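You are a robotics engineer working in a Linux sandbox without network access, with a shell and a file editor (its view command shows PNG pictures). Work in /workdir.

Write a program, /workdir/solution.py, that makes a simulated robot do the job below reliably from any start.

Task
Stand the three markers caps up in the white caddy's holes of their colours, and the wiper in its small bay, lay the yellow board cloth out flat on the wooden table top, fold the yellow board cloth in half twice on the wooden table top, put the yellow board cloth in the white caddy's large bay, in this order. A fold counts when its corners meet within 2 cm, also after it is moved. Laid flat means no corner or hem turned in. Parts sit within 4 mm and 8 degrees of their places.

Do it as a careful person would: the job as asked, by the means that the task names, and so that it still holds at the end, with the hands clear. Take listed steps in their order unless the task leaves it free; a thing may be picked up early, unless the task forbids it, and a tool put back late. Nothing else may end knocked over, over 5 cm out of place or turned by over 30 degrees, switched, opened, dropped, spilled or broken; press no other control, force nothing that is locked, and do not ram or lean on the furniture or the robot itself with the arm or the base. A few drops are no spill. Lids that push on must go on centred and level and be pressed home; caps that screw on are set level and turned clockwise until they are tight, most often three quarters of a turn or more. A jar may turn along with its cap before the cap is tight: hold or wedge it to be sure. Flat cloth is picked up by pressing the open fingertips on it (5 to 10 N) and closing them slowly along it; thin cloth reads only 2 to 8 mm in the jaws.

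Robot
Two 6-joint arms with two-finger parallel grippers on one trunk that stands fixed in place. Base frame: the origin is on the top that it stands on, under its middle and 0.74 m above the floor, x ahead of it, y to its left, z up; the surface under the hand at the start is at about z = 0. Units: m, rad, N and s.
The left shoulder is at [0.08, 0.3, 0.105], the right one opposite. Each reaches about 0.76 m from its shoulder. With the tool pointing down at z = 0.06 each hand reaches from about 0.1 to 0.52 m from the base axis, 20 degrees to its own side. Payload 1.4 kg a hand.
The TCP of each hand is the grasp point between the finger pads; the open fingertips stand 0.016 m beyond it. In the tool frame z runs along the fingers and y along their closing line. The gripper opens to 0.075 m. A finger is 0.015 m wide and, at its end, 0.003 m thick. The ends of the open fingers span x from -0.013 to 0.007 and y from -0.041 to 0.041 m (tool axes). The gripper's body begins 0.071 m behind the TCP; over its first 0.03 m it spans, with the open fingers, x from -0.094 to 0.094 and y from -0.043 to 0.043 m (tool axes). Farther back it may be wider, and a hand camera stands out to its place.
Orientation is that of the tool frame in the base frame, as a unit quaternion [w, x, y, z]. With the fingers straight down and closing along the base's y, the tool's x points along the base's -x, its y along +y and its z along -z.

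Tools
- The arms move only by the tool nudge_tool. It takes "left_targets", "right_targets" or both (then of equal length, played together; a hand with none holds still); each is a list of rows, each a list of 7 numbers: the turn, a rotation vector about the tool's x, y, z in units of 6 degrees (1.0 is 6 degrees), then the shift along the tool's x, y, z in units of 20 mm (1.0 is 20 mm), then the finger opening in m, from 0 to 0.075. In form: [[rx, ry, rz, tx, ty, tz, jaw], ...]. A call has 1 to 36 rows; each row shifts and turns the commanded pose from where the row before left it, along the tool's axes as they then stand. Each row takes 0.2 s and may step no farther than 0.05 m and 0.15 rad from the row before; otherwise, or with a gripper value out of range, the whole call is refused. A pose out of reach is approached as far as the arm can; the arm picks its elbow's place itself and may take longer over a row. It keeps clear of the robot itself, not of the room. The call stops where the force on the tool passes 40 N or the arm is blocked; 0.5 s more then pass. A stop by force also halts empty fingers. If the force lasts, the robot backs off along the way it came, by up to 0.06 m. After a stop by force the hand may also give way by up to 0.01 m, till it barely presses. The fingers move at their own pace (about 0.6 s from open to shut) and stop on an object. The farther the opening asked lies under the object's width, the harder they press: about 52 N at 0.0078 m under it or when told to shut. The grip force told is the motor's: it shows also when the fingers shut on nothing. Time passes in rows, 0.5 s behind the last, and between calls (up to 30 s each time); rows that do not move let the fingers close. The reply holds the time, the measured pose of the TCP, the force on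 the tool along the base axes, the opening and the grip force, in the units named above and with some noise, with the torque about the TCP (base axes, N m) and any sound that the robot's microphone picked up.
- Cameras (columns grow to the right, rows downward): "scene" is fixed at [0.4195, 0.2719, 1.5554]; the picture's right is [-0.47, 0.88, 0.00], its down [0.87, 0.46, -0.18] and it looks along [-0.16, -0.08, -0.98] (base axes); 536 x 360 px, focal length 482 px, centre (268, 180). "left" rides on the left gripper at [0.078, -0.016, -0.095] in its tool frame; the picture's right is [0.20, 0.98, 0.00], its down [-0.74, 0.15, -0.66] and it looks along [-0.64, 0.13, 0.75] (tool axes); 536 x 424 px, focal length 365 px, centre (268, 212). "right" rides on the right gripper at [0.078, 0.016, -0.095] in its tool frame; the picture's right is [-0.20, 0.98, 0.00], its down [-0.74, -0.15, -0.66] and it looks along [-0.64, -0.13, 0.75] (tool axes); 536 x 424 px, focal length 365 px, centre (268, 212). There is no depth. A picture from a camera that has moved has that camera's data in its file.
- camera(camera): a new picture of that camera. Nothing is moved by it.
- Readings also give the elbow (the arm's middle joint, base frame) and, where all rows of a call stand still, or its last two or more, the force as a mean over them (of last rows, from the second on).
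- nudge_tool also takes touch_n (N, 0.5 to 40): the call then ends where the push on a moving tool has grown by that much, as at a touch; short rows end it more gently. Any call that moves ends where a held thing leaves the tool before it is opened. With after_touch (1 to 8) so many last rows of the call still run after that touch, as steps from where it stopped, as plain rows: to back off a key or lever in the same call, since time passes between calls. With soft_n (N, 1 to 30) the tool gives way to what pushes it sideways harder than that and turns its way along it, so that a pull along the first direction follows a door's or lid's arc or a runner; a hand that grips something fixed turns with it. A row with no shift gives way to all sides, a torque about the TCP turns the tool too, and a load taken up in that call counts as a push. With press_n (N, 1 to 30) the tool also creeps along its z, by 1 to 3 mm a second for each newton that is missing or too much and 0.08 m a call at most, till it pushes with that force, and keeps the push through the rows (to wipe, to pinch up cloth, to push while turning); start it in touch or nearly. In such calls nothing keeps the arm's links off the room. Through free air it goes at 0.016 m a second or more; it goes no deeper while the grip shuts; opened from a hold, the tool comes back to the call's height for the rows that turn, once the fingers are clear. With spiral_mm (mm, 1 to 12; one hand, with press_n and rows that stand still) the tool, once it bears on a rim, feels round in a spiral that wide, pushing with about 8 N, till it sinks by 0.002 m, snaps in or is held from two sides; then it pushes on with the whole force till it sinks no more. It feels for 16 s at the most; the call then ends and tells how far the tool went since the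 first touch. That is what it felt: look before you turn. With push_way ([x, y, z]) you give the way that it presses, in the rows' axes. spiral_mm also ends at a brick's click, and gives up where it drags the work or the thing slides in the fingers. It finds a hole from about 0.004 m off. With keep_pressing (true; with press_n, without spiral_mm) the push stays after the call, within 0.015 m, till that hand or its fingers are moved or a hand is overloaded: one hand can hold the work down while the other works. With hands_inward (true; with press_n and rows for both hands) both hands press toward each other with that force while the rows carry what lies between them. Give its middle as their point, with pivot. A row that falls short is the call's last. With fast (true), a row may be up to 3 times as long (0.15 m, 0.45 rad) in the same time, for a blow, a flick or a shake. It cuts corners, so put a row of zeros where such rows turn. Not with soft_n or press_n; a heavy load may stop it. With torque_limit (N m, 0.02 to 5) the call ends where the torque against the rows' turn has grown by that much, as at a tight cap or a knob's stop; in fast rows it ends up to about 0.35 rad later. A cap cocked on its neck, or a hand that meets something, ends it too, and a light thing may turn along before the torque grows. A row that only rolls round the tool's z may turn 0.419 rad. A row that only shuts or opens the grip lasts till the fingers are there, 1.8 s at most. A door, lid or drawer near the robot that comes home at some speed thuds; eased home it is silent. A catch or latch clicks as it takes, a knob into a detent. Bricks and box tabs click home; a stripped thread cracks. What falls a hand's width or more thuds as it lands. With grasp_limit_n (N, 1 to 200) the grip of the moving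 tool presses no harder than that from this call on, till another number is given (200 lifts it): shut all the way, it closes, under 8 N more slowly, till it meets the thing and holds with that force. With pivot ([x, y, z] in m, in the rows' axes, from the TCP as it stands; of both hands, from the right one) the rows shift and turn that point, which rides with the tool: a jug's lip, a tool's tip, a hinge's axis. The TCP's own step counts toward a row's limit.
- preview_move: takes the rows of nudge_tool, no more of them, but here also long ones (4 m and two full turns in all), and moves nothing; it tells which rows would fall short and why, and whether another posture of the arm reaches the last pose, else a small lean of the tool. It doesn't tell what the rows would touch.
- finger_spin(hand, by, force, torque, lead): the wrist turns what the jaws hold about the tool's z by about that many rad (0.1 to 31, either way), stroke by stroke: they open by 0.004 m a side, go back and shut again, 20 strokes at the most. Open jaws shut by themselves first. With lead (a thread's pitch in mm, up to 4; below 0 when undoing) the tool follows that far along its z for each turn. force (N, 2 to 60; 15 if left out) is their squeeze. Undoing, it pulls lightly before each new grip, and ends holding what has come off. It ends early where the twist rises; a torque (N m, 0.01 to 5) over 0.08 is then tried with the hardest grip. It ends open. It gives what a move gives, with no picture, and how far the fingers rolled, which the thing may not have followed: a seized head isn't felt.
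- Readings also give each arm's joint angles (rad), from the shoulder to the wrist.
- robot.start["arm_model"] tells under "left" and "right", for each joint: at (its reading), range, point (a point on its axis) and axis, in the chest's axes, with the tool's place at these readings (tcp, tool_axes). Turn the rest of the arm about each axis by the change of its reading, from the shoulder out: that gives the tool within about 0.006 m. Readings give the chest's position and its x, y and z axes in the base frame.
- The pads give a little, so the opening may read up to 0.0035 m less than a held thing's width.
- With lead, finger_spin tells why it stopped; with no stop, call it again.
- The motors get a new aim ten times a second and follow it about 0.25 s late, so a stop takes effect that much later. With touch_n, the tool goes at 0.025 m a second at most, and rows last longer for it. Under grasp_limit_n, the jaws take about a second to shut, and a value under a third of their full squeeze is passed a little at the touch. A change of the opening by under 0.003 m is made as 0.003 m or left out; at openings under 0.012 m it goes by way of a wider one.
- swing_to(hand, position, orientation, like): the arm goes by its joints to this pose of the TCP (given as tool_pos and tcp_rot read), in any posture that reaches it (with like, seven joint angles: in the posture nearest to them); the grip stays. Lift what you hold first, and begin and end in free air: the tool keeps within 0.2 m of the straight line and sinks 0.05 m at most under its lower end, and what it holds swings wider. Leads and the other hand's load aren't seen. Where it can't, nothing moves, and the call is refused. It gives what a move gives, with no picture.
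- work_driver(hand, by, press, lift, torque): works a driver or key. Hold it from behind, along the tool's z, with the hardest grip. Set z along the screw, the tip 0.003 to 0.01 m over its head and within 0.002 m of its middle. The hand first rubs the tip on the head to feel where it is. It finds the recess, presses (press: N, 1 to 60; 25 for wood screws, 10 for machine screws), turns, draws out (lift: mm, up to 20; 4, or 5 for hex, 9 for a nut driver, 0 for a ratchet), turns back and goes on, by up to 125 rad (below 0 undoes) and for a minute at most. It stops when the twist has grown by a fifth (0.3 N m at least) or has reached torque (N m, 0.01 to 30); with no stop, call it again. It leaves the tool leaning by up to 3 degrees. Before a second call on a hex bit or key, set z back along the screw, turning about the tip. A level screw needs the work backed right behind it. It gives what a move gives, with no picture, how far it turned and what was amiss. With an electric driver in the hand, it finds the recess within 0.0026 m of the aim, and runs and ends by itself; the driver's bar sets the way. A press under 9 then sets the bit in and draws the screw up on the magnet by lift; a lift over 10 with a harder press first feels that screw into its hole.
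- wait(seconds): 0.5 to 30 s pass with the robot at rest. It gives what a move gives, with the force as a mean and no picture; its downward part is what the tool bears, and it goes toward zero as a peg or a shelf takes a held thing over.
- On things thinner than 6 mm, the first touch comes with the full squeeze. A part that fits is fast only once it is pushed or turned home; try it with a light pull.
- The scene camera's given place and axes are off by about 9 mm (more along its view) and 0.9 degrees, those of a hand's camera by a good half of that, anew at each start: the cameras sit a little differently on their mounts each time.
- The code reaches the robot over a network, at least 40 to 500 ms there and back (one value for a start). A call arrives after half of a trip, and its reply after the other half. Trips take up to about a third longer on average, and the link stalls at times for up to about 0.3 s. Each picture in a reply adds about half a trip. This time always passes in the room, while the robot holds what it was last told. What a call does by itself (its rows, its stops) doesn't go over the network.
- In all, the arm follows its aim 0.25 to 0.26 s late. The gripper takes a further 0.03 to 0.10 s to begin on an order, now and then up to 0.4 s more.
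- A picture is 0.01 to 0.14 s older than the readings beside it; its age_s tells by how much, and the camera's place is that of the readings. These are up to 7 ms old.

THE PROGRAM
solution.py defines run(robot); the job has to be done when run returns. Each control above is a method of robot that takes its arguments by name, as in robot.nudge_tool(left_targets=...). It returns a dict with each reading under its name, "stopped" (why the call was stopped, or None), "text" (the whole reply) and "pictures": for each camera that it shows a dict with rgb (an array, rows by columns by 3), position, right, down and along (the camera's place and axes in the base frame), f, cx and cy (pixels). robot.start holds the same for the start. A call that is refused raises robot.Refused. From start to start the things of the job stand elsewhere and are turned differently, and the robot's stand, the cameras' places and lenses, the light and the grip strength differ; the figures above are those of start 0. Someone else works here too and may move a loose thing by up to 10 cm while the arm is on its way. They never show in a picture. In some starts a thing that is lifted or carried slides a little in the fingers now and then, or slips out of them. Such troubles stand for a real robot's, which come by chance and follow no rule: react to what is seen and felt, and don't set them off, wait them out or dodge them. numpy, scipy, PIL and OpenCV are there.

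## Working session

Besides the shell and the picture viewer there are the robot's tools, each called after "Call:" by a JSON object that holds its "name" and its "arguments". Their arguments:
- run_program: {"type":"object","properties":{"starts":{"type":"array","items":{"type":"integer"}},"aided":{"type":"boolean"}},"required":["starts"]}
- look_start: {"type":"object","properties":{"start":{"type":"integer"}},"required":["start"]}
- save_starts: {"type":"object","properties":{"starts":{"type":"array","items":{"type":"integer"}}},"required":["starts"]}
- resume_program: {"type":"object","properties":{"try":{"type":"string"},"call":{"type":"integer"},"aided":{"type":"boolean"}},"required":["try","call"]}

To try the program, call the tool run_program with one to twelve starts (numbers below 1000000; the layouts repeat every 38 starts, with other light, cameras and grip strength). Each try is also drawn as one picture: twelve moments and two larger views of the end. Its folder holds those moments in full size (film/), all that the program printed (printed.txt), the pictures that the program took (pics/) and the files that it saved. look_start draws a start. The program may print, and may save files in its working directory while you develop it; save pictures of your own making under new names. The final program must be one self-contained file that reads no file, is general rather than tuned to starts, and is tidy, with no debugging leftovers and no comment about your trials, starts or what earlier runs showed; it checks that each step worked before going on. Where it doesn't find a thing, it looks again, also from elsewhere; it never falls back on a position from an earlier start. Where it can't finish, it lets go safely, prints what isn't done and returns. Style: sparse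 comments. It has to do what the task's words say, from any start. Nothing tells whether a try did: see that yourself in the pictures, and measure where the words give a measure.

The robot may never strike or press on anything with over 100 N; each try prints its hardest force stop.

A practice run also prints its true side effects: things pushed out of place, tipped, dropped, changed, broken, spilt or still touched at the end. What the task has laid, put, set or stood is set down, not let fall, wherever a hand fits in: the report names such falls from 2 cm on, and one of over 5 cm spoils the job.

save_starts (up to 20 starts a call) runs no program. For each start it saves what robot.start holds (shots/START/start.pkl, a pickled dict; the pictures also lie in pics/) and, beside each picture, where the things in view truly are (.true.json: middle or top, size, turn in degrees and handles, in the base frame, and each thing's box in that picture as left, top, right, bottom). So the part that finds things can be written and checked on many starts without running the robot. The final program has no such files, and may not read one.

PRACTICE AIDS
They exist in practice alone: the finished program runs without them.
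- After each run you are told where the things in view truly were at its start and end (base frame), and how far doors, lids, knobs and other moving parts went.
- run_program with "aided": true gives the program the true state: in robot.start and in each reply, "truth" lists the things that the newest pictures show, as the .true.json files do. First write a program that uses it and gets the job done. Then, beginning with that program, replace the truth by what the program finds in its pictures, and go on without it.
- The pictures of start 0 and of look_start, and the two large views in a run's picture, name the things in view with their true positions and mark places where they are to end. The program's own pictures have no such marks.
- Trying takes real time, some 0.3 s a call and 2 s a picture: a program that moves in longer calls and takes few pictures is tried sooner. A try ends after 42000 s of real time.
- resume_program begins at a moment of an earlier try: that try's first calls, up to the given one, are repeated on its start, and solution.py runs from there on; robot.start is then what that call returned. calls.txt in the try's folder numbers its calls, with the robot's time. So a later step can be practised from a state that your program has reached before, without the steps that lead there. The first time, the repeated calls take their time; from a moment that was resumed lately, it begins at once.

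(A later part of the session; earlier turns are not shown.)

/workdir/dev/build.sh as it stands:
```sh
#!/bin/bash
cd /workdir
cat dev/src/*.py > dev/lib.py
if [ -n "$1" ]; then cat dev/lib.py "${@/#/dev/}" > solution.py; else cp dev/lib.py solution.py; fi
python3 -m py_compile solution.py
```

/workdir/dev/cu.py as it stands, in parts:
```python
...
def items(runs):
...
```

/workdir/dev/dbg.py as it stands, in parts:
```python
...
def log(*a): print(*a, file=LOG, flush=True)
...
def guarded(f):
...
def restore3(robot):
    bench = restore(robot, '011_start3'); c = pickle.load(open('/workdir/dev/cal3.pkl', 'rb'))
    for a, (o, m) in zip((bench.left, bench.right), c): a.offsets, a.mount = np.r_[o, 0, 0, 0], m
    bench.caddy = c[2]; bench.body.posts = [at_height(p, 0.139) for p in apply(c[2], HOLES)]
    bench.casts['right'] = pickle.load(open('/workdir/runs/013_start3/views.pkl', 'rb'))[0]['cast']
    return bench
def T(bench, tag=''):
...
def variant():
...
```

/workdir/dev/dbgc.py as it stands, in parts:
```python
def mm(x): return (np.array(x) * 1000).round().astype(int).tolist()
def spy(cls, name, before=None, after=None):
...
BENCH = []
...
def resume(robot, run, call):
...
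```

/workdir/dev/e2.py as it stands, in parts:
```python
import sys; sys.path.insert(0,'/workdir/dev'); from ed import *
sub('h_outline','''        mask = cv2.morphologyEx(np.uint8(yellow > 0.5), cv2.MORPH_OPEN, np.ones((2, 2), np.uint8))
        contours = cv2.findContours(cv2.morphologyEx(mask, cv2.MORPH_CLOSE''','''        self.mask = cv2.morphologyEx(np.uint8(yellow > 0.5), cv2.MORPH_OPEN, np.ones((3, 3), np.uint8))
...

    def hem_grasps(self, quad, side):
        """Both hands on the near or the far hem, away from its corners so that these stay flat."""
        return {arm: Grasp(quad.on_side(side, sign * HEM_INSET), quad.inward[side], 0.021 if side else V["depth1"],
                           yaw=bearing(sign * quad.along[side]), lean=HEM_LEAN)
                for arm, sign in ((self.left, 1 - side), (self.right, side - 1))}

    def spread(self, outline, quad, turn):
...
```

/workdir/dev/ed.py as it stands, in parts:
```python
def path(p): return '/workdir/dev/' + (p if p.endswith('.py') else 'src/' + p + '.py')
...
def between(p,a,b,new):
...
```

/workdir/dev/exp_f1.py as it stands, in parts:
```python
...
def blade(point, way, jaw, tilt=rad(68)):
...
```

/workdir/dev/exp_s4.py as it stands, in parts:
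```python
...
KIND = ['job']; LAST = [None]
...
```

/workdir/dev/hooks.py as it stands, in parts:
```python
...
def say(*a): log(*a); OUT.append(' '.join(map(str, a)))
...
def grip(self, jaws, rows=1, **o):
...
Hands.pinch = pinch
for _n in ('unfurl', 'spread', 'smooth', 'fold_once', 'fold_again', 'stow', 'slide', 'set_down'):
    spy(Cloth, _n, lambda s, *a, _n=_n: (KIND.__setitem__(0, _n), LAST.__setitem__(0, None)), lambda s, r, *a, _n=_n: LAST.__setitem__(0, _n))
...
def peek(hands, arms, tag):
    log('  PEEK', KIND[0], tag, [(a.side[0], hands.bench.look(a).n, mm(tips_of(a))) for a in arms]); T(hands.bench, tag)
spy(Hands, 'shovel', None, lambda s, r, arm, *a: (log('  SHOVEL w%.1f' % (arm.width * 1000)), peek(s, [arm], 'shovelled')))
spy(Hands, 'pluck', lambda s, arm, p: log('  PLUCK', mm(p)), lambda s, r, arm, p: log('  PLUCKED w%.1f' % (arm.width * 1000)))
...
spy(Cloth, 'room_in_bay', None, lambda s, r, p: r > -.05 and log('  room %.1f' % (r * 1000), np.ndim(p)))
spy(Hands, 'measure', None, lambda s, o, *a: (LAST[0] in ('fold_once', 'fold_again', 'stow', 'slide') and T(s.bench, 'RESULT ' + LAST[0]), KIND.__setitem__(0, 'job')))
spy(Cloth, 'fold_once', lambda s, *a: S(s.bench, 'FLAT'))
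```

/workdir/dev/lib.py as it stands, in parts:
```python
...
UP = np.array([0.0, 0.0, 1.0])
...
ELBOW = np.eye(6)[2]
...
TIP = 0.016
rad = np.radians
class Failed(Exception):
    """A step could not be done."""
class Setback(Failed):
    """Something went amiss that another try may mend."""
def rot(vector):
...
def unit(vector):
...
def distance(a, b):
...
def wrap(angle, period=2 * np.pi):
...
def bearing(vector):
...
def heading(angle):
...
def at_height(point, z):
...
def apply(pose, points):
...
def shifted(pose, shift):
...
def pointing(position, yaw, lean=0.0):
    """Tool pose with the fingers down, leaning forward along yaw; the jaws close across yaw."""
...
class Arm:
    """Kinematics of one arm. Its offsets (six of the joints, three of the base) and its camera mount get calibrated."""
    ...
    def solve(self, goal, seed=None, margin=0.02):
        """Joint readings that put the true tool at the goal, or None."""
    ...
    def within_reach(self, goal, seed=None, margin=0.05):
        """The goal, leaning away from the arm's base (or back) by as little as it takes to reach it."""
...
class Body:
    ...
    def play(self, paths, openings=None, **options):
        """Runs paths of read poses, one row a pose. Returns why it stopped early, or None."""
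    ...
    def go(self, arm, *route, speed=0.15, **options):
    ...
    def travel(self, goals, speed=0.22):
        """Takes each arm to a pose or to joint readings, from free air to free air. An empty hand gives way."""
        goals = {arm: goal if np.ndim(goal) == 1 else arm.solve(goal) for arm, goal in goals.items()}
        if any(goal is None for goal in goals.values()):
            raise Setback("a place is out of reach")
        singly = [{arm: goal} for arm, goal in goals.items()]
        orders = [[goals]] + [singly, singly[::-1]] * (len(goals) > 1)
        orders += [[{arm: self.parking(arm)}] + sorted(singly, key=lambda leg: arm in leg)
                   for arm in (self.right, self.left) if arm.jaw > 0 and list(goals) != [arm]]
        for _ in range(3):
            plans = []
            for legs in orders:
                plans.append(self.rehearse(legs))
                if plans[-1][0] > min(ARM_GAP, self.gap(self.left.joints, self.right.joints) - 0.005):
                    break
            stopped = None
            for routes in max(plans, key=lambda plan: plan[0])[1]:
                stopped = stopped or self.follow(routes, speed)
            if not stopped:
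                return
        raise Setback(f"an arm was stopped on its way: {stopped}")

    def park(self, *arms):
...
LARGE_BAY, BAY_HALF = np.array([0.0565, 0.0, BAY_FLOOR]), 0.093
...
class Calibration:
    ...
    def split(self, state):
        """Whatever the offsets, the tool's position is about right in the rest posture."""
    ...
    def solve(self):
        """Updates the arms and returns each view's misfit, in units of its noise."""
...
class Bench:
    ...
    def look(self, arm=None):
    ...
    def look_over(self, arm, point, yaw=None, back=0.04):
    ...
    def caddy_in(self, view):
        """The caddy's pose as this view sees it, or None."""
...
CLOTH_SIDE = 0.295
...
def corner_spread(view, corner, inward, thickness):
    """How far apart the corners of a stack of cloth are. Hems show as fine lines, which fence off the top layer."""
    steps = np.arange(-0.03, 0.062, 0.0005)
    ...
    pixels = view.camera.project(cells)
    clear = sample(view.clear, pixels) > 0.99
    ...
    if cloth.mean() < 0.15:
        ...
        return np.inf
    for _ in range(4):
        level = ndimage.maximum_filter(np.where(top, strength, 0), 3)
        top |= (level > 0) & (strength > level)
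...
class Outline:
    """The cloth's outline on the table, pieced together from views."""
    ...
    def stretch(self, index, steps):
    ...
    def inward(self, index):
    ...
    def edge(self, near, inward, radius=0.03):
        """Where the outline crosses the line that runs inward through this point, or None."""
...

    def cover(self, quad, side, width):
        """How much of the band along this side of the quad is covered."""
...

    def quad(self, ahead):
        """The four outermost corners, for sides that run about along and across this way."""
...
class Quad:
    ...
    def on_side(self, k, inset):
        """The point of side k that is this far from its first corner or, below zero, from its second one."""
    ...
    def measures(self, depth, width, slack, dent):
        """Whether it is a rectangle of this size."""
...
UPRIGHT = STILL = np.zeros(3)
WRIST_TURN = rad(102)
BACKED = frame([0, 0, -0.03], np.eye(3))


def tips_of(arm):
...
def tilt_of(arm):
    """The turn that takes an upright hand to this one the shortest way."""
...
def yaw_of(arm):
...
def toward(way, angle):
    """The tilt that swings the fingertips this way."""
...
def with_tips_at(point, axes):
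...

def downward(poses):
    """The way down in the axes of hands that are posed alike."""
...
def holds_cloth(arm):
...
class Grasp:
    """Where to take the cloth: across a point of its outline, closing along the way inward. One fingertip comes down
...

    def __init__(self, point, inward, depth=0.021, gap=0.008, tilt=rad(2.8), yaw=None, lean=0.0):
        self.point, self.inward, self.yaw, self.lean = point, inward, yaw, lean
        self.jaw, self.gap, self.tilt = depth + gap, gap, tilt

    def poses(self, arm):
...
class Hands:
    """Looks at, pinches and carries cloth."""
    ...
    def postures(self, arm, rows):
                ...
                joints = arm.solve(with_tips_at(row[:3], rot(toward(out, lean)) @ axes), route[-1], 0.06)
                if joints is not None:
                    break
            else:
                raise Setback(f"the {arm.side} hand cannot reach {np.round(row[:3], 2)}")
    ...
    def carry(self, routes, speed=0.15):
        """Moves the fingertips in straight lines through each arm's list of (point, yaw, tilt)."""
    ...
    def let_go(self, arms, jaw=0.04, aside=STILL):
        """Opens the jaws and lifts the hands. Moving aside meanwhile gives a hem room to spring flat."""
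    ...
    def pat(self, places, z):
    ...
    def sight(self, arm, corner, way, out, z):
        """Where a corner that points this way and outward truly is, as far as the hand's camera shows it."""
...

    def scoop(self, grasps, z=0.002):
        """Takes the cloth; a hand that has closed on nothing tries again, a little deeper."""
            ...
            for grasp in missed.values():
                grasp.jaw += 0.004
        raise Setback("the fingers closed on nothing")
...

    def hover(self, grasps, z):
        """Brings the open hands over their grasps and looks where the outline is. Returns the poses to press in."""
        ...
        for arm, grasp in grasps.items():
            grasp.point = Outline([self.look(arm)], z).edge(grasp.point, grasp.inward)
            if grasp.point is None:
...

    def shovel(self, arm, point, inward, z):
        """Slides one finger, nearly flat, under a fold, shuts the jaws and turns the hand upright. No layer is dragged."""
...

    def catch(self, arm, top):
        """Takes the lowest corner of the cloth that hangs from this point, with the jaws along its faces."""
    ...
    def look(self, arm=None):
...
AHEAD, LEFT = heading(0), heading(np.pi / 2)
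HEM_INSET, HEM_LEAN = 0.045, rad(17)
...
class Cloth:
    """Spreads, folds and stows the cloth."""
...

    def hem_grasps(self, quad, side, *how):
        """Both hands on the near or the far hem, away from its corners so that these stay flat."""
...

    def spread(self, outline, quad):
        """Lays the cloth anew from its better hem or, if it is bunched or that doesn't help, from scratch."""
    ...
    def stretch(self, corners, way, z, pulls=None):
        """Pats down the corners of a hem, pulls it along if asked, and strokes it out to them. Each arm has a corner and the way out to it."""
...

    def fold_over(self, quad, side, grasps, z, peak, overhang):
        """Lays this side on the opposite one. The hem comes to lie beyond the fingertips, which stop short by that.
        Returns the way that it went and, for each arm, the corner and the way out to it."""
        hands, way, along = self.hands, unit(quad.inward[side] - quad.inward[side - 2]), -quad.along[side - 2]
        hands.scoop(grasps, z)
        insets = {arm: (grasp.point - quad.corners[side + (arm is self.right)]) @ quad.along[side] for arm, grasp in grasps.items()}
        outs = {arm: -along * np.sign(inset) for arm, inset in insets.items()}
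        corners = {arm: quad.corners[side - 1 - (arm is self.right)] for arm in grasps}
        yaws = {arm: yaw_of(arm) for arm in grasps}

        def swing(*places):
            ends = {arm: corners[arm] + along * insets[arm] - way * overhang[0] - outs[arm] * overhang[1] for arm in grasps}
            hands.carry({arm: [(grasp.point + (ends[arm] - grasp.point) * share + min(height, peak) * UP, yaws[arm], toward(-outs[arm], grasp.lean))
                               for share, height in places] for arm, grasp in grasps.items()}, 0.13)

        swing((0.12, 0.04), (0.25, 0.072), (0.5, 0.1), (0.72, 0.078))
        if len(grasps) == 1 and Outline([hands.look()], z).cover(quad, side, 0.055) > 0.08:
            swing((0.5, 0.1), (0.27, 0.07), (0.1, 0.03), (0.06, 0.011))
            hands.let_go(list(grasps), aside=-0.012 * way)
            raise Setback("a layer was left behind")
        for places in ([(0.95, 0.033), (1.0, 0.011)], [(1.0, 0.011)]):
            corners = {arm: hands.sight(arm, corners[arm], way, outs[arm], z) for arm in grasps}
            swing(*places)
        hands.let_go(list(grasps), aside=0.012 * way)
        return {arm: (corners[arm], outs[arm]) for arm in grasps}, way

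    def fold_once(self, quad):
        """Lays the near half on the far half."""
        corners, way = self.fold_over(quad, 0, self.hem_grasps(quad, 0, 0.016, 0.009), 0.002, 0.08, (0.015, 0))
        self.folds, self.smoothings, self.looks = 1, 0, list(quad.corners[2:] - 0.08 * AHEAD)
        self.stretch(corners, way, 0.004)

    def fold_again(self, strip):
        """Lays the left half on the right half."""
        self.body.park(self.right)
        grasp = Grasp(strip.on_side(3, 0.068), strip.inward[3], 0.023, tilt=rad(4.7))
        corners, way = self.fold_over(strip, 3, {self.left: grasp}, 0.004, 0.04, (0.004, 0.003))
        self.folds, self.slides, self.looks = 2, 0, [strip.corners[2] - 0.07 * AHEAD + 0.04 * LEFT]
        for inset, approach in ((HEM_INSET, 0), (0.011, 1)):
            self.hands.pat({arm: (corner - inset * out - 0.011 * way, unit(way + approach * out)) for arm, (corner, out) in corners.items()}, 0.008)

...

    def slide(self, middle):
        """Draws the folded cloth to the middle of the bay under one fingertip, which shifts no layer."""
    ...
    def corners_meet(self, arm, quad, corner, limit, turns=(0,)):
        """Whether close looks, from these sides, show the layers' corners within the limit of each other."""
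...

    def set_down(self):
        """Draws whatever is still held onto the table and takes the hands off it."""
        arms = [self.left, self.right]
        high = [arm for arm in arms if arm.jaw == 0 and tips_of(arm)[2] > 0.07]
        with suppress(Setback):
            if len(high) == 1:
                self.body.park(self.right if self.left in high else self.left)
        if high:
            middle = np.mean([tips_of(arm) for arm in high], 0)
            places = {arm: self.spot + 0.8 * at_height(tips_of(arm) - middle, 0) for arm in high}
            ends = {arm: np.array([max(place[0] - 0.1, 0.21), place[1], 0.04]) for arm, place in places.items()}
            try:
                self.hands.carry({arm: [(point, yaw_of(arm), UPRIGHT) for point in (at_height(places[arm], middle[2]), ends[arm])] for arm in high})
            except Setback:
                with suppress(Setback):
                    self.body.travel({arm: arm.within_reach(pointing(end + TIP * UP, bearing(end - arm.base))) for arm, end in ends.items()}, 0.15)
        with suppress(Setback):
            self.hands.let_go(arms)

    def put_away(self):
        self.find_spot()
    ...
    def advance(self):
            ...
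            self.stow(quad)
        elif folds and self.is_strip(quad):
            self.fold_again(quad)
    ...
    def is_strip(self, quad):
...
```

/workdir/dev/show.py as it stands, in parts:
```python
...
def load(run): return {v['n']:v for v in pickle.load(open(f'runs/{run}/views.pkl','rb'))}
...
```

```bash
cd /workdir; grep -h -B3 "!! carry" runs/080_start1*/log.txt | cut -c1-330 | head -120
```

```text
== lay call 1122 23:16:31
1123 t1815.8 l17 [541.9 247.4 349.3] w0.3 g53 f-1 roll-39.7 r17 [541.5  29.4 347.4] w2.1 g14 f-5 roll-31.7   
1124 t1819.8 l16 [219.1 239.6  26. ] w0.1 g52 f1 roll-5.6 r16 [211.8  33.3  30.2] w2.1 g13 f1 roll2.1   
  !! carry the cloth slipped out
--
433 t671.7 l15 [585.7 316.6 194.8] w1.8 g50 f1 roll0.9 r15 [536.9  44.9 177.5] w1.8 g50 f-4 roll-17.9   left hand out of reach, approached as far as the arm can: row 5 (row 5: joint 3, 4 at its end (1 is at the shoulder); short by 0.027 m and 0.052 rad)
434 t672.9 l11 [578.5 316.6 187.4] w1.8 g50 f-1 roll0.6 r11 [523.   43.  163.2] w1.8 g50 f-4 roll-15.6   left hand out of reach, approached as far as the arm can: row 1 (row 1: joint 3, 4 at its end (1 is at the shoulder); short by 0.005 m and 0.017 rad)
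435 t673.7 l11 [577.5 316.6 187.6] w1.8 g50 f1 roll0.6 r11 [512.4  45.  164.2] w1.8 g50 f-4 roll-14.4   left hand out of reach, approached as far as the arm can: row 1 (row 1: joint 3, 4 at its end (1 is at the shoulder); short by 0.016 m and 0.052 rad)
  !! carry the arm fell short
--
436 t674.6 l14 [577.5 316.7 187.6] w1.8 g50 f1 roll0.6 r14 [500.   45.6 163.8] w1.8 g50 f2 roll-13.7   left hand out of reach, approached as far as the arm can: row 1 (row 1: joint 3, 4 at its end (1 is at the shoulder); short by 0.015 m and 0.035 rad)
437 t675.4 l14 [577.5 316.7 187.6] w1.8 g50 f0 roll0.6 r14 [494.5  43.7 167.2] w1.8 g50 f1 roll-13.4   left hand out of reach, approached as far as the arm can: row 1 (row 1: joint 3, 4 at its end (1 is at the shoulder); short by 0.014 m and 0.035 rad)
438 t676.2 l14 [577.7 316.  186.9] w1.8 g50 f2 roll0.7 r14 [490.7  43.6 166.5] w1.8 g50 f1 roll-13.0   left hand out of reach, approached as far as the arm can: row 1 (row 1: joint 3, 4 at its end (1 is at the shoulder); short by 0.014 m and 0.035 rad)
  !! carry the arm fell short
--
506 t992.1 l17 [341.5 136.3 599.1] w2.0 g60 f-1 roll0.3 r17 [357.1  88.7 320. ] w2.0 g60 f-2 roll-0.9   left hand out of reach, approached as far as the arm can: row 1 (row 1: joint 3 at its end (1 is at the shoulder); short by 0.011 m and 0.017 rad)
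507 t993.3 l16 [342.9 144.3 598. ] w2.0 g60 f2 roll-0.5 r16 [359.5  85.4 325.3] w2.0 g60 f-2 roll-2.2   left hand out of reach, approached as far as the arm can: row 1 (row 1: joint 3 at its end (1 is at the shoulder); short by 0.012 m and 0.017 rad)
508 t994.4 l16 [347.2 147.4 590.5] w2.0 g60 f0 roll-1.3 r16 [360.7  83.5 325.6] w2.0 g60 f-0 roll-2.5   left hand out of reach, approached as far as the arm can: row 1 (row 1: joint 3 at its end (1 is at the shoulder); short by 0.012 m and 0.017 rad)
  !! carry the arm fell short
--
509 t996.2 l26 [344.7 148.4 586.3] w2.0 g60 f3 roll-1.3 r26 [357.9  84.7 340.6] w2.0 g60 f-2 roll-3.0   left hand out of reach, approached as far as the arm can: row 2 (row 2: joint 3 at its end (1 is at the shoulder); short by 0.009 m and 0.017 rad)
510 t997.6 l24 [343.5 148.4 582. ] w2.0 g60 f1 roll-1.3 r24 [351.5  85.7 363.4] w2.0 g60 f-2 roll-2.2   left hand out of reach, approached as far as the arm can: row 2 (row 2: joint 3 at its end (1 is at the shoulder); short by 0.016 m and 0.035 rad)
511 t999.1 l23 [335.2 149.2 558.4] w2.0 g60 f1 roll-1.0 r23 [346.4  91.5 385.8] w2.0 g60 f-4 roll-2.6   left hand out of reach, approached as far as the arm can: row 3 (row 3: joint 3 at its end (1 is at the shoulder); short by 0.01 m and 0.017 rad)
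  !! carry the arm fell short
--
255 camera right
  TRUTH caught [[[440, 177, 343], [370, 140, 375], [358, 74, 539], [379, 94, 469]], 0.12, 0.627]
256 t473.4 l16 [407.2 240.3 451.2] w2.1 g58 f0 roll-7.7 r16 [411.5 103.4 351.9] w0.0 g41 f-0 roll-11.8  stopped in row 9 (right hand): the held thing left the tool; the comma 
  !! carry the cloth slipped out
--
257 t476.8 l18 [279.7 170.2 218.1] w2.1 g59 f1 roll-2.9 r18 [278.9  68.  221.3] w0.0 g41 f1 roll-4.2   left hand out of reach, approached as far as the arm can: row 12 (row 12: the arm would meet the other arm; short by 0.011 m and 0.052 rad)|right hand out of reach, approached as far as the arm can: row 12 (row 12: the arm woul
258 t477.9 l7 [280.2 170.6 216.2] w2.1 g59 f1 roll-2.6 r7 [277.4  68.  208.1] w0.0 g40 f-5 roll-3.8   left hand out of reach, approached as far as the arm can: row 1 (row 1: the arm would meet the other arm; short by 0.012 m and 0.052 rad)|right hand out of reach, approached as far as the arm can: row 1 (row 1: the arm would mee
259 t478.9 l7 [280.2 170.6 216.3] w2.1 g59 f0 roll-2.6 r7 [277.5  68.  208.5] w0.0 g41 f-1 roll-3.8   left hand out of reach, approached as far as the arm can: row 1 (row 1: the arm would meet the other arm; short by 0.014 m and 0.07 rad)|right hand out of reach, approached as far as the arm can: row 1 (row 1: the arm would meet
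  !! carry the arm fell short
--
SCOOP {'kind': 'unfurl', 'arm': 'l', 'n': 942, 'depth': 21, 'gap': 8, 'tilt': 2.8, 'io': -0.79, 'lean': 0, 'true_tilt': 3.0, 'true_gap': 8.7, 'z': -0.5, 'w': 1.4, 'held': True}
== lay call 942 23:12:30
943 t1716.8 l17 [539.7 251.6 356.7] w0.0 g59 f-3 roll-39.5 r17 [539.8  29.2 345. ] w1.8 g41 f-3 roll-30.9   
  !! carry the cloth slipped out
--
944 t1721.7 l19 [237.2 218.   52.4] w0.3 g59 f-0 roll0.9 r19 [236.9   8.5  67.4] w1.8 g41 f4 roll1.1   
945 t1722.9 l3 [236.5 218.9  52.3] w0.3 g59 f-1 roll0.9 r3 [234.6   9.5  66.5] w1.8 g41 f2 roll1.4   left hand out of reach, approached as far as the arm can: row 2 (row 2: the arm would meet the other arm; short by 0.007 m and 0.035 rad)|right hand out of reach, approached as far as the arm can: row 2 (row 2: the arm would meet
946 t1723.9 l3 [236.9 220.7  52. ] w0.3 g59 f-0 roll0.9 r3 [234.4   6.   67.6] w1.8 g40 f-0 roll1.6  stopped in row 2 (left hand): the arm was blocked (hand on the other a 
  !! carry stopped in row 2 (left hand): the arm was blocked (hand on the other arm); the commanded pose is now the measured one
--
== lay call 259 22:29:13
260 t462.0 l18 [543.1 267.4 365.3] w0.3 g60 f-2 roll-41.5 r18 [544.6  21.6 338.6] w1.5 g60 f0 roll-31.7   
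261 t465.0 l17 [373.8 257.8 142.3] w0.0 g46 f1 roll1.4 r17 [397.3  32.5 160.6] w1.5 g60 f-1 roll-4.1  stopped in row 11 (left hand): the held thing left the tool; the comma 
  !! carry the cloth slipped out
--
766 t1352.6 l4 [232.6 201.9  58.7] w3.4 g0 f0 roll2.8 r4 [238.2  48.8  54.3] w3.9 g0 f0 roll-3.2   left hand out of reach, approached as far as the arm can: row 1 (row 1: the arm would meet the other arm; short by 0.007 m and 0.0 rad)
767 t1353.5 l4 [233.5 200.8  59.1] w3.4 g0 f1 roll3.0 r4 [236.1  47.6  48.1] w3.9 g0 f1 roll-2.9   left hand out of reach, approached as far as the arm can: row 1 (row 1: the arm would meet the other arm; short by 0.007 m and 0.0 rad)
768 t1354.5 l4 [232.4 200.5  57.1] w3.4 g0 f2 roll2.9 r4 [234.6  48.4  46.7] w3.9 g0 f1 roll-3.0   left hand out of reach, approached as far as the arm can: row 1 (row 1: the arm would meet the other arm; short by 0.007 m and 0.0 rad)
  !! carry the arm fell short
--
SCOOP {'kind': 'spread', 'arm': 'r', 'n': 873, 'depth': 21, 'gap': 8, 'tilt': 2.8, 'io': 0.29, 'lean': 16, 'true_tilt': 2.7, 'true_gap': 7.5, 'z': 3.5, 'w': 2.4, 'held': True}
== lay call 873 23:15:09
874 t1538.1 l15 [545.3 229.6 339.6] w0.0 g44 f-1 roll36.6 r15 [541.8  18.2 337.7] w2.5 g22 f-1 roll-38.9  stopped in row 15 (left hand): the held thing left the tool; the comma 
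  !! carry the cloth slipped out
--
875 t1541.2 l19 [305.9 206.8 266.2] w0.0 g45 f-1 roll19.6 r19 [302.1  43.9 262.8] w2.4 g22 f-7 roll-21.2   left hand out of reach, approached as far as the arm can: row 11 (row 11: the arm would meet the other arm; short by 0.006 m and 0.017 rad)
876 t1542.1 l9 [304.9 206.5 264.4] w0.0 g45 f2 roll19.4 r9 [302.2  45.1 264.9] w2.4 g23 f-2 roll-21.5   left hand out of reach, approached as far as the arm can: row 1 (row 1: the arm would meet the other arm; short by 0.013 m and 0.052 rad)|right hand out of reach, approached as far as the arm can: row 1 (row 1: the arm would m
877 t1543.0 l9 [302.8 206.6 259.6] w0.0 g45 f2 roll18.4 r9 [300.8  45.3 261.8] w2.4 g21 f-0 roll-20.9   left hand out of reach, approached as far as the arm can: row 1 (row 1: the arm would meet the other arm; short by 0.008 m and 0.035 rad)|right hand out of reach, approached as far as the arm can: row 1 (row 1: the arm would m
  !! carry the arm fell short
--
== lay call 558 22:42:43
559 t853.0 l13 [535.9 227.4 356.4] w1.5 g57 f2 roll39.9 r13 [538.6  12.8 353.3] w0.4 g57 f-1 roll-38.6   
560 t856.7 l16 [333.1 227.9  76.9] w1.5 g58 f-0 roll1.2 r16 [326.3  13.6  78.9] w0.0 g44 f-0 roll0.4  stopped in row 13 (right hand): the held thing left the tool; the comm 
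  !! carry the cloth slipped out
--
752 t1142.7 l3 [185.7 200.3  44.3] w1.9 g57 f-2 roll3.0   
SCOOP {'kind': 'fold_once', 'arm': 'l', 'n': 752, 'depth': 24, 'gap': 9, 'tilt': 2.8, 'io': 0.69, 'lean': 17, 'true_tilt': 2.6, 'true_gap': 9.0, 'z': 2.4, 'w': 1.9, 'held': True}
753 t1144.8 l10 [266.2 210.2  89.7] w1.9 g57 f0 roll-0.1 r10 [281.1   2.8  90.8] w0.0 g44 f1 roll-0.8  stopped in row 6 (right hand): the held thing left the tool; the comma 
  !! carry the cloth slipped out
--
754 t1146.0 l7 [297.4 205.7  89.8] w1.9 g56 f-2 roll0.1 r7 [307.8  17.6  90.7] w0.0 g44 f-2 roll-0.3   left hand out of reach, approached as far as the arm can: row 2 (row 2: the arm would meet the other arm; short by 0.008 m and 0.035 rad)|right hand out of reach, approached as far as the arm can: row 2 (row 2: the arm would me
755 t1146.8 l6 [297.7 205.4  89.9] w1.9 g57 f-1 roll0.1 r6 [306.9  18.4  90.3] w0.0 g43 f-1 roll-0.4   left hand out of reach, approached as far as the arm can: row 1 (row 1: the arm would meet the other arm; short by 0.01 m and 0.052 rad)|right hand out of reach, approached as far as the arm can: row 1 (row 1: the arm would mee
756 t1147.6 l6 [297.7 205.4  89.9] w1.9 g57 f-1 roll0.1 r6 [306.9  18.5  90.3] w0.0 g44 f-2 roll-0.4   left hand out of reach, approached as far as the arm can: row 1 (row 1: the arm would meet the other arm; short by 0.009 m and 0.052 rad)|right hand out of reach, approached as far as the arm can: row 1 (row 1: the arm would me
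  !! carry the arm fell short
--
SCOOP {'kind': 'unfurl', 'arm': 'l', 'n': 398, 'depth': 21, 'gap': 8, 'tilt': 2.8, 'io': -0.77, 'lean': 0, 'true_tilt': 2.9, 'true_gap': 7.4, 'z': -0.7, 'w': 1.7, 'held': True}
== lay call 398 22:31:03
399 t619.6 l17 [540.1 253.8 357.7] w0.0 g44 f-0 roll-41.1 r17 [539.6   7.3 344.2] w1.5 g58 f-0 roll-31.8  stopped in row 17 (left hand): the held thing left the tool; the comma 
  !! carry the cloth slipped out
--
SCOOP {'kind': 'unfurl', 'arm': 'l', 'n': 1397, 'depth': 21, 'gap': 8, 'tilt': 2.8, 'io': -0.63, 'lean': 0, 'true_tilt': 2.7, 'true_gap': 8.1, 'z': -0.1, 'w': 1.7, 'held': True}
== lay call 1397 23:27:55
1398 t2091.5 l20 [538.5 251.8 363. ] w0.0 g57 f1 roll-38.0 r20 [541.8   9.1 350.6] w0.6 g58 f5 roll-32.8   
  !! carry the cloth slipped out
```

```bash
cd /workdir; cat > /tmp/e1.py <<'E'
import sys; sys.path.insert(0,'/workdir/dev'); from ed import *
sub('i_hands','''def downward(poses):''','''def blade(point, way, jaw):
    """The pose that has the lower fingertip at the point, lying nearly flat and pointing this way."""
    axes = rot(toward(way, rad(68))) @ pointing(UP, bearing(way) + np.pi / 2)[:3, :3]
    return with_tips_at(point + axes[:, 1] * np.sign(axes[2, 1]) * jaw / 2, axes)


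def downward(poses):''')
between('i_hands','    def shovel(self','    def catch(self','''    def shovel(self, arm, quad, plies, inset, onward):
        """Takes folded cloth by its left side without dragging a layer: one finger slides in under the near fold, at the
        corner, and swings round along that side. Then the hand turns upright, going so far onward. Returns its grasp."""
        body, across, inward, arm.jaw = self.body, quad.inward[0], quad.inward[3], 0.024 + 0.006 * plies
        body.travel({arm: arm.within_reach(pointing(quad.on_side(3, -0.03) + 0.05 * UP, bearing(inward) + np.pi / 2))})
        outline = Outline([self.look(arm)], 0.002 + 0.001 * plies)
        side, fold = outline.edge(quad.on_side(3, -0.03), inward), outline.edge(quad.on_side(0, 0.025), across)
        if side is None or fold is None:
            raise Setback("the cloth has moved")
        corner = fold + inward * ((side - fold) @ inward)
        held = side + quad.along[3] * (inset - (side - quad.corners[3]) @ quad.along[3])
        for way in (rot(slant * UP) @ inward for slant in rad([45, 38, 31, 24])):
            start, under = (blade(corner + 0.0075 * np.cross(way, UP) + way * reach, way, arm.jaw) for reach in (-0.013, 0.035))
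            if all(arm.solve(pose, margin=0.05) is not None for pose in (start, shifted(start, 0.03 * UP), under)):
                break
        try:
            body.go(arm, shifted(start, 0.03 * UP))
            body.go(arm, shifted(start, 0.002 * UP), speed=0.05)
            press = dict(press_n=2, push_way=downward([start]))
            body.grip({arm: arm.jaw}, 2, **press)
            body.go(arm, under, blade(held + SHOVEL_DEPTH * inward, inward, arm.jaw), speed=0.026, **press)
            body.play({arm: [shifted(arm.read_pose, -0.0012 * k * UP) for k in range(1, 5)]}, [0.75, 0.5, 0.25, 0])
            body.grip({arm: 0.0})
            if not holds_cloth(arm) or arm.width < 0.001 + 0.0004 * plies:
                body.grip({arm: 0.02})
                body.go(arm, shifted(arm.pose, -0.045 * inward), speed=0.08)
                raise Setback("the finger did not get under the cloth")
            return Grasp(held + quad.along[3] * ((tips_of(arm) - held) @ quad.along[3]), inward, (tips_of(arm) - held) @ inward)
        finally:
            self.carry({arm: [(at_height(tips_of(arm) + share * onward * inward, z), yaw_of(arm), tilt)
                              for share, z, tilt in ((0.2, 0.035, 0.7 * tilt_of(arm)), (1, 0.042, UPRIGHT))]}, 0.13)

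''')
sub('i_hands','''WRIST_TURN = rad(102)
''','''WRIST_TURN = rad(102)
SHOVEL_DEPTH = 0.024
''')
sub('i_hands','''                if joints is not None:
                    break
            else:''','''                if joints is not None and joints @ ELBOW > 0.42:
                    break
            else:''')
sub('i_hands','''        for _ in range(3):
            poses = self.hover(missed, z)''','''        for _ in range(4):
            poses = self.hover(missed)''')
sub('i_hands','def scoop(self, grasps, z=0.002):','def scoop(self, grasps):')
sub('i_hands','grasp.jaw += 0.004','grasp.jaw += 0.002')
sub('i_hands','def hover(self, grasps, z):','def hover(self, grasps):')
sub('i_hands','Outline([self.look(arm)], z).edge(grasp.point, grasp.inward)','Outline([self.look(arm)]).edge(grasp.point, grasp.inward)')
between('h_outline','    def cover(self','    def quad(self','')
between('j_cloth','    def fold_over(self','    def slide(self','''    def fold_over(self, quad, side, grasps, z, peak, overhang):
        """Lays this side on the opposite one. The hem comes to lie beyond the fingertips, which stop short by that.
        Returns the way that it went and, for each arm, the corner and the way out to it."""
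        hands, way, along = self.hands, unit(quad.inward[side] - quad.inward[side - 2]), -quad.along[side - 2]
        insets = {arm: (grasp.point - quad.corners[side + (arm is self.right)]) @ quad.along[side] for arm, grasp in grasps.items()}
        outs = {arm: -along * np.sign(inset) for arm, inset in insets.items()}
        corners = {arm: quad.corners[side - 1 - (arm is self.right)] for arm in grasps}
        yaws = {arm: yaw_of(arm) for arm in grasps}

        def swing(*places):
            ends = {arm: corners[arm] + along * insets[arm] - way * overhang[0] - outs[arm] * overhang[1] for arm in grasps}
            hands.carry({arm: [(grasp.point + (ends[arm] - grasp.point) * share + min(height, peak) * UP, yaws[arm], toward(-outs[arm], grasp.lean))
                               for share, height in places] for arm, grasp in grasps.items()}, 0.13)

        swing((0.26, 0.072), (0.5, 0.1), (0.72, 0.078))
        for places in ([(0.95, 0.033), (1.0, 0.011)], [(1.0, 0.011)]):
            corners = {arm: hands.sight(arm, corners[arm], way, outs[arm], z) for arm in grasps}
            swing(*places)
        hands.let_go(list(grasps), aside=0.012 * way)
        return {arm: (corners[arm], outs[arm]) for arm in grasps}, way

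    def fold_once(self, quad):
        """Lays the near half on the far half."""
        grasps = self.hem_grasps(quad, 0)
        self.hands.scoop(grasps)
        corners, way = self.fold_over(quad, 0, grasps, 0.002, 0.08, (0.015, 0))
        self.folds, self.smoothings, self.looks = 1, 0, list(quad.corners[2:] - 0.08 * AHEAD)
        self.stretch(corners, way, 0.004)

    def fold_again(self, strip):
        """Lays the left half on the right half."""
        self.body.park(self.right)
        grasp = self.hands.shovel(self.left, strip, 2, 0.065, 0.03)
        self.fold_over(strip, 3, {self.left: grasp}, 0.004, 0.045, (grasp.depth - 0.005, 0.003))
        self.folds, self.slides, self.is_smooth, self.looks = 2, 0, False, [strip.corners[2] - 0.07 * AHEAD + 0.04 * LEFT]

    def flatten(self, packet):
        """Pats down the open corner of the folded cloth."""
        self.is_smooth, self.looks, self.left.jaw = True, [packet.corners[2] - 0.07 * AHEAD + 0.04 * LEFT], 0.004
        self.body.park(self.right)
        self.body.travel({self.left: self.left.within_reach(pointing(packet.corners.mean(0) + 0.07 * UP, 0.0))})
        self.hands.pat({self.left: (packet.corners[2] + 0.011 * (packet.inward[1] + packet.inward[2]), -unit(packet.inward[1] + packet.inward[2]))}, 0.008)

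    def stow(self, packet):
        """Draws the folded cloth by its spine over the rim and into the bay."""
        hands, arm = self.hands, self.left
        self.body.park(self.right)
        self.bench.caddy_in(self.bench.look_over(arm, apply(self.bench.caddy, LARGE_BAY), back=0.13))
        bay, across = self.bay() - 0.004 * AHEAD, self.bench.caddy[:3, 1]
        hands.shovel(arm, packet, 4, packet.lengths[3] / 2, -0.04)
        way = across * np.sign(across[1])
        yaw = yaw_of(arm) + wrap(bearing(way) - bearing(-packet.inward[3]))
        hands.carry({arm: [(bay + way * s + z * UP, yaw, UPRIGHT) for s, z in ((-0.25, 0.04), (-0.13, 0.06), (-0.03, 0.06))]})
        hands.carry({arm: [(bay + way * s + z * UP, yaw, UPRIGHT) for s, z in ((0.016, 0.04), (0.038, 0.018))]}, 0.08)
        hands.let_go([arm], 0.03)
        self.looks = [bay]

''')
between('j_cloth','    def set_down(self','    def put_away(self','''    def set_down(self):
        """Draws whatever is still held onto the table, by one hand, and takes the hands off it."""
        other, arm = sorted((self.right, self.left), key=lambda arm: (holds_cloth(arm), arm.jaw == 0))
        if arm.jaw == 0 and tips_of(arm)[2] > 0.07:
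            end = self.spot + [-0.11, 0, 0.04]
            with suppress(Setback):
                self.body.grip({other: 0.03})
                self.body.park(other)
            try:
                self.hands.carry({arm: [(point, yaw_of(arm), UPRIGHT) for point in (at_height(self.spot, tips_of(arm)[2]), end)]})
            except Setback:
                with suppress(Setback):
                    self.body.travel({arm: arm.within_reach(pointing(end + TIP * UP, bearing(end - arm.base)))}, 0.15)
        with suppress(Setback):
            self.hands.let_go([arm, other])

''')
between('j_cloth','    def hem_grasps(self','    def spread(self','''    def hem_grasps(self, quad, side):
        """Both hands on the near or the far hem, away from its corners so that these stay flat."""
        return {arm: Grasp(quad.on_side(side, sign * HEM_INSET), quad.inward[side], yaw=bearing(sign * quad.along[side]), lean=HEM_LEAN)
                for arm, sign in ((self.left, 1 - side), (self.right, side - 1))}

''')
sub('j_cloth','''        elif folds and self.is_strip(quad):''','''        elif folds == 2 and middle[1] < 0.23 and not self.is_smooth and quad.measures(CLOTH_SIDE / 2, CLOTH_SIDE / 2, 0.03, 0.03):
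            self.flatten(quad)
        elif folds and self.is_strip(quad):''')
sub('i_hands','''depth=0.021, gap=0.008, tilt=rad(2.8), yaw=None, lean=0.0):
        self.point, self.inward, self.yaw, self.lean = point, inward, yaw, lean
        self.jaw, self.gap, self.tilt = depth + gap, gap, tilt
''','''depth=0.016, gap=0.009, tilt=rad(2.8), yaw=None, lean=0.0):
        self.point, self.inward, self.yaw, self.lean = point, inward, yaw, lean
        self.depth, self.gap, self.tilt = depth, gap, tilt

    @property
    def jaw(self):
        return self.depth + self.gap
''')
sub('i_hands','grasp.jaw += 0.002','grasp.depth += 0.002')
E
python3 /tmp/e1.py; sed -i '/spy(Outline, .cover/d' dev/dbgc.py; sed -i "s/'fold_again', 'stow', 'slide', 'set_down')/'fold_again', 'flatten', 'stow', 'slide', 'set_down')/" dev/dbgc.py dev/hooks.py; sed -i "s/LAST\[0\] in ('fold_once', 'fold_again', 'stow', 'slide')/LAST[0] in ('fold_once', 'fold_again', 'flatten', 'stow', 'slide')/" dev/hooks.py; grep -n "flatten" dev/dbgc.py dev/hooks.py | cut -c1-150; dev/build.sh; cat > /tmp/k.py <<'E'
import sys,pickle; sys.path.insert(0,'/workdir/dev'); from lib import *
for run in ('080_start112','080_start107','080_start114','080_start110'):
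    START=pickle.load(open(f'/workdir/runs/{run}/start.pkl','rb')); import glob
    S=pickle.load(open(sorted(glob.glob(f'/workdir/runs/{run}/state*.pkl'),key=lambda p:int(p.split('state')[-1][:-4]))[-1],'rb'))
    L,R=Arm('left',START),Arm('right',START); vars(L).update(S['arms']['left']); vars(R).update(S['arms']['right'])
    out=[]
    for arm,p,yaw in ((L,(.359,.122,.6),-.5),(L,(.59,.33,.32),0),(L,(.59,.33,.16),0),(R,(.54,.04,.32),1.4),(R,(.54,.04,.16),1.4),(L,(.555,.23,.34),-1.57),(L,(.555,.23,.17),-1.57),(R,(.555,.02,.34),1.57),(R,(.555,.02,.17),1.57),(L,(.36,.70,.018),0),(L,(.36,.63,.06),0),(L,(.4,-.02,.011),0),(L,(.47,-.02,.008),0),(R,(.47,.02,.011),1.57)):
        p=np.array(p); r=[]
        for lim in (0,.42):
            for lean in np.arange(0,116,2.5):
                j=arm.solve(with_tips_at(p,rot(toward(unit(at_height(p,0)-arm.base),rad(lean)))@pointing(UP,yaw)[:3,:3]),None,.06)
                if j is not None and j[2]>lim: break
            r.append(int(lean))
        out.append(tuple(r))
    print(out)
    for c in ((.31,.27),(.34,.27),(.32,.24),(.32,.13),(.34,.13),(.32,.1),(.34,.1)):
        ok=[]
        for slant in (45,38,31,24,15):
            way=heading(rad(slant-90)); corner=np.array([*c,0]); jaw=.036 if c[1]>.2 else .048
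            a,b=(blade(corner+.0075*np.cross(way,UP)+way*r,way,jaw) for r in (-.013,.035))
            ok.append(int(all(L.solve(p,margin=.05) is not None for p in (a,shifted(a,.03*UP),b))))
        print(c,ok,L.solve(blade(corner+[.08,-.024,0],-LEFT,jaw),margin=.05) is not None,end='; ')
    print()
E
python3 /tmp/k.py
```

```text
dev/dbgc.py:19:for _n in ('unfurl', 'spread', 'lay', 'smooth', 'fold_once', 'fold_again', 'flatten', 'stow', 'slide', 'set_down'): spy(Cloth, _n, stag
dev/hooks.py:20:for _n in ('unfurl', 'spread', 'smooth', 'fold_once', 'fold_again', 'flatten', 'stow', 'slide', 'set_down'):
dev/hooks.py:38:spy(Hands, 'measure', None, lambda s, o, *a: (LAST[0] in ('fold_once', 'fold_again', 'flatten', 'stow', 'slide') and T(s.bench, 'RESUL
[(97, 97), (55, 57), (32, 32), (62, 62), (40, 40), (47, 47), (20, 20), (62, 65), (40, 40), (5, 5), (2, 2), (2, 2), (12, 12), (10, 10)]
(0.31, 0.27) [1, 1, 1, 1, 1] True; (0.34, 0.27) [1, 1, 1, 1, 1] True; (0.32, 0.24) [1, 1, 1, 1, 1] True; (0.32, 0.13) [0, 1, 1, 1, 1] True; (0.34, 0.13) [1, 1, 1, 1, 1] True; (0.32, 0.1) [0, 1, 1, 1, 1] True; (0.34, 0.1) [1, 1, 1, 1, 1] True; 
[(97, 97), (55, 55), (30, 30), (62, 62), (40, 40), (45, 47), (17, 17), (62, 65), (40, 40), (5, 5), (2, 2), (0, 0), (10, 10), (10, 10)]
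(0.31, 0.27) [1, 1, 1, 1, 1] True; (0.34, 0.27) [1, 1, 1, 1, 1] True; (0.32, 0.24) [1, 1, 1, 1, 1] True; (0.32, 0.13) [0, 0, 1, 1, 1] True; (0.34, 0.13) [0, 1, 1, 1, 1] True; (0.32, 0.1) [0, 0, 1, 1, 1] True; (0.34, 0.1) [0, 1, 1, 1, 1] True; 
[(97, 97), (55, 55), (30, 30), (60, 60), (37, 37), (45, 45), (17, 17), (62, 62), (37, 37), (5, 7), (2, 2), (0, 0), (7, 10), (7, 7)]
(0.31, 0.27) [1, 1, 1, 1, 1] True; (0.34, 0.27) [1, 1, 1, 1, 1] True; (0.32, 0.24) [1, 1, 1, 1, 1] True; (0.32, 0.13) [0, 0, 1, 1, 1] True; (0.34, 0.13) [0, 1, 1, 1, 1] True; (0.32, 0.1) [0, 0, 1, 1, 1] True; (0.34, 0.1) [0, 1, 1, 1, 1] True; 
[(97, 97), (55, 57), (32, 32), (62, 62), (40, 40), (47, 47), (20, 20), (62, 65), (40, 40), (5, 5), (2, 2), (0, 0), (12, 12), (10, 10)]
(0.31, 0.27) [1, 1, 1, 1, 1] True; (0.34, 0.27) [1, 1, 1, 1, 1] True; (0.32, 0.24) [1, 1, 1, 1, 1] True; (0.32, 0.13) [0, 1, 1, 1, 1] True; (0.34, 0.13) [1, 1, 1, 1, 1] True; (0.32, 0.1) [0, 1, 1, 1, 1] True; (0.34, 0.1) [1, 1, 1, 1, 1] True; 
```

```bash
cd /workdir; cat > dev/var_stow.py <<'E'
_shovel = Hands.shovel
def direct(self, arm, quad, plies, inset, onward):
    body, inward, point, arm.jaw = self.body, quad.inward[3], quad.on_side(3, inset), 0.05
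    body.travel({arm: arm.within_reach(pointing(point + 0.05 * UP + 0.013 * inward, bearing(inward) + np.pi / 2))})
    point = Outline([self.look(arm)], 0.006).edge(point, inward)
    if point is None: raise Setback('the cloth has moved')
    start = blade(point - 0.012 * inward, inward, arm.jaw)
    try:
        body.go(arm, shifted(start, 0.025 * UP)); body.go(arm, shifted(start, 0.002 * UP), speed=0.05)
        press = dict(press_n=2, push_way=downward([start])); body.grip({arm: arm.jaw}, 2, **press)
        body.go(arm, shifted(start, 0.038 * inward), speed=0.026, **press)
        body.play({arm: [shifted(arm.read_pose, -0.0012 * k * UP) for k in range(1, 5)]}, [0.75, 0.5, 0.25, 0]); body.grip({arm: 0.0})
        if not holds_cloth(arm) or arm.width < 0.0025:
            body.grip({arm: 0.02}); body.go(arm, shifted(arm.pose, -0.045 * inward), speed=0.08)
            raise Setback("the finger did not get under the cloth")
    finally:
        self.carry({arm: [(at_height(tips_of(arm) + share * onward * inward, z), yaw_of(arm), tilt) for share, z, tilt in ((0.2, 0.035, 0.7 * tilt_of(arm)), (1, 0.042, UPRIGHT))]}, 0.13)
    log('  SHOVEL w%.1f' % (arm.width * 1000)); peek(self, [arm], 'shovelled')
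STOW = ['corner']
def shovel(self, arm, quad, plies, *a):
    how = STOW[0] if plies == 4 else 'corner'; log('  HOW', plies, how, SHOVEL_DEPTH)
    return (direct if how == 'direct' else _shovel)(self, arm, quad, plies, *a)
Hands.shovel = shovel
def _shut(self, r, paths, openings=None, **o):
    if openings is not None and len(paths) == 1 and KIND[0] in ('fold_again', 'stow'):
        arm = next(iter(paths)); v = BENCH[0].look(arm); KEEP.add(v.n); log('  SHUT', KIND[0], v.n, mm(tips_of(arm)), 'w%.1f' % (arm.width * 1000)); T(BENCH[0], 'shut')
spy(Body, 'play', None, _shut)
E
cat > dev/exp_r1.py <<'E'
PEEK = False
def experiment(robot):
    global SHOVEL_DEPTH
    V = dict(run='075_start102', call=315, folds=2, passes=3, force=None, stow='corner', depth=24); V.update(variant()); STOW[0] = V['stow']; SHOVEL_DEPTH = V['depth'] / 1000
    cloth, args = resume(robot, V['run'], V['call']); cloth.folds = V['folds']; cloth.looks = [args[0].corners.mean(0)]
    if V['force'] == 'stow': Cloth.is_packet = lambda s, q: (s.corners_meet(s.right, q, 2, .02), True)[1]
    if V['force'] == 'undo': Cloth.is_packet = lambda s, q: False
    else: Cloth.spread = lambda *a: 1 / 0
    for k in range(V['passes']):
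        try:
            if cloth.advance(): say('DONE'); break
            C = corners(cloth.bench); say('did', LAST[0], COUNT['call'])
        except Setback as e: say('setback', e); cloth.setbacks += 1; cloth.set_down()
def outer(robot):
    try: experiment(robot)
    finally: print(*OUT, sep='\n')
run = guarded(outer)
E
cat > dev/exp_s9.py <<'E'
PEEK = False; BEGAN = time.time(); CAP = 85 * 60
try: VAR = variant()
except Exception: VAR = dict(stow='corner', depth=24)
STOW[0] = VAR['stow']; SHOVEL_DEPTH = VAR['depth'] / 1000
_advance = Cloth.advance
def advance(self):
    age = time.time() - BEGAN
    if age > CAP - 360 and LAST[0] not in ('smooth', 'fold_once', 'fold_again', 'flatten', 'stow', 'slide') or age > CAP + 360: raise Failed('time')
    if not _advance(self): return False
    C = corners(self.bench); say('DONE', COUNT['call'], int(age / 60), C is not None and mm(max(distance(a, b) for a, b in combinations(C, 2)))); print(OUT[-1])
    if age > CAP - 1200: return True
    self.setbacks = 3; self.looks = [self.bay()]; STOW[0] = dict(corner='direct', direct='corner')[STOW[0]]
    return _advance(self)
Cloth.advance = advance
run = guarded(run)
E
dev/build.sh dbg.py dbgc.py hooks.py var_stow.py exp_s9.py; echo "stow='corner',depth=24" > dev/queue.txt; python3 dev/mock.py 2>&1 | tail -20
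```

```text
fold_once done at 74
spread 10.1
spread 9.8
fold_again done at 130
spread 10.6
stow done at 179
spread 10.4
spread 10.5
DONE 124 0 0
Traceback (most recent call last):
  File "/workdir/dev/mock.py", line 48, in <module>
    cloth=Cloth(bench); cloth.put_away(); print('ok',robot.clock)
                        ~~~~~~~~~~~~~~^^
  File "/workdir/solution.py", line 2239, in g
    try: r = f(self, *a, **k)
             ~^^^^^^^^^^^^^^^
  File "/workdir/solution.py", line 2076, in put_away
    raise Failed("the cloth could not be folded and put away")
solution.Failed: the cloth could not be folded and put away
```

```bash
cd /workdir; dev/build.sh dbg.py dbgc.py hooks.py var_stow.py exp_r1.py; echo "run='080_start114',call=303,folds=1,passes=5,stow='corner',depth=24" > dev/queue.txt
```

```text
(no output)
```

Call:
{"name": "resume_program", "arguments": {"try": "080_start114", "call": 307, "aided": true}}

```text
start 114: the program ran to its end; ended at 617 s after 69 calls; force stops 0; side effects: none; picture: runs/083_start114/film.png
truly, at the start (base frame, m): red board marker middle [0.282, 0.277, 0.01], turned 80.0 degrees; green board marker middle [0.368, 0.357, 0.01], turned 111.0 degrees; blue board marker middle [0.403, 0.426, 0.01], turned 84.0 degrees; orange board wiper middle [0.375, 0.5, 0.015], turned 173.0 degrees; yellow board cloth middle [0.189, 0.436, 0.018], its own corners [[0.189, 0.353, 0.001], [0.083, 0.466, 0.002], [0.147, 0.486, 0.019], [0.291, 0.414, 0.001]], 29% lying open; wooden table top top [0.151, 0.035, 0.0], turned 90.0 degrees; white caddy's large bay top [0.36, 0.665, 0.005], turned 90.0 degrees; blue t-shirt middle [0.267, -0.162, 0.025], its own corners (two of the hem, then the upper outer ends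) [[0.353, -0.161, 0.002], [0.269, -0.129, 0.014], [0.29, -0.261, 0.001], [0.283, -0.088, 0.001]], the middle of its top edge [0.201, -0.249, 0.003], 19% lying open; folded blue t-shirt middle [0.315, -0.532, 0.031], turned 91.0 degrees; folded blue t-shirt middle [0.307, -0.537, 0.01], turned 89.0 degrees; white caddy middle [0.303, 0.665, 0.025], turned 90.0 degrees
truly, at the end (base frame, m): red board marker middle [0.173, 0.605, 0.072], turned 5.0 degrees; green board marker middle [0.173, 0.663, 0.072], turned 0.0 degrees; blue board marker middle [0.173, 0.723, 0.072], turned 5.0 degrees; orange board wiper middle [0.232, 0.665, 0.02], turned -90.0 degrees; yellow board cloth middle [0.367, 0.668, 0.009], its own corners [[0.434, 0.594, 0.008], [0.437, 0.598, 0.008], [0.436, 0.6, 0.006], [0.435, 0.598, 0.012]], 26% lying open; wooden table top top [0.151, 0.035, 0.0], turned 90.0 degrees; white caddy's large bay top [0.361, 0.665, 0.005], turned 90.0 degrees; blue t-shirt middle [0.267, -0.162, 0.025], its own corners (two of the hem, then the upper outer ends) [[0.353, -0.161, 0.002], [0.269, -0.129, 0.014], [0.29, -0.261, 0.001], [0.283, -0.088, 0.001]], the middle of its top edge [0.201, -0.249, 0.003], 19% lying open; white caddy middle [0.304, 0.665, 0.025], turned 90.0 degrees; folded blue t-shirt middle [0.315, -0.532, 0.031], turned 91.0 degrees; folded blue t-shirt middle [0.307, -0.537, 0.01], turned 89.0 degrees
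  SPREAD fold_once l 313 est 6.3 true 5.2 in -130
  SPREAD fold_once r 315 est 6.9 true 2.2 in 138
did fold_again 335
  SPREAD fold_again r 344 est 7.8 true 6.2 in 136
did stow 362
  SPREAD stow l 370 est 8.6 true 6.6 in 132
  SPREAD stow l 372 est 8.5 true 6.6 in 132
DONE
```

```bash
cd /workdir; sed -i "s/; STOW\[0\] = dict(corner='direct', direct='corner')\[STOW\[0\]\]//" dev/exp_s9.py; dev/build.sh dbg.py dbgc.py hooks.py var_stow.py exp_s9.py; for k in 1 2 3 4 5 6; do echo "stow='corner',depth=24"; echo "stow='corner',depth=20"; done > dev/queue.txt
```

```text
(no output)
```

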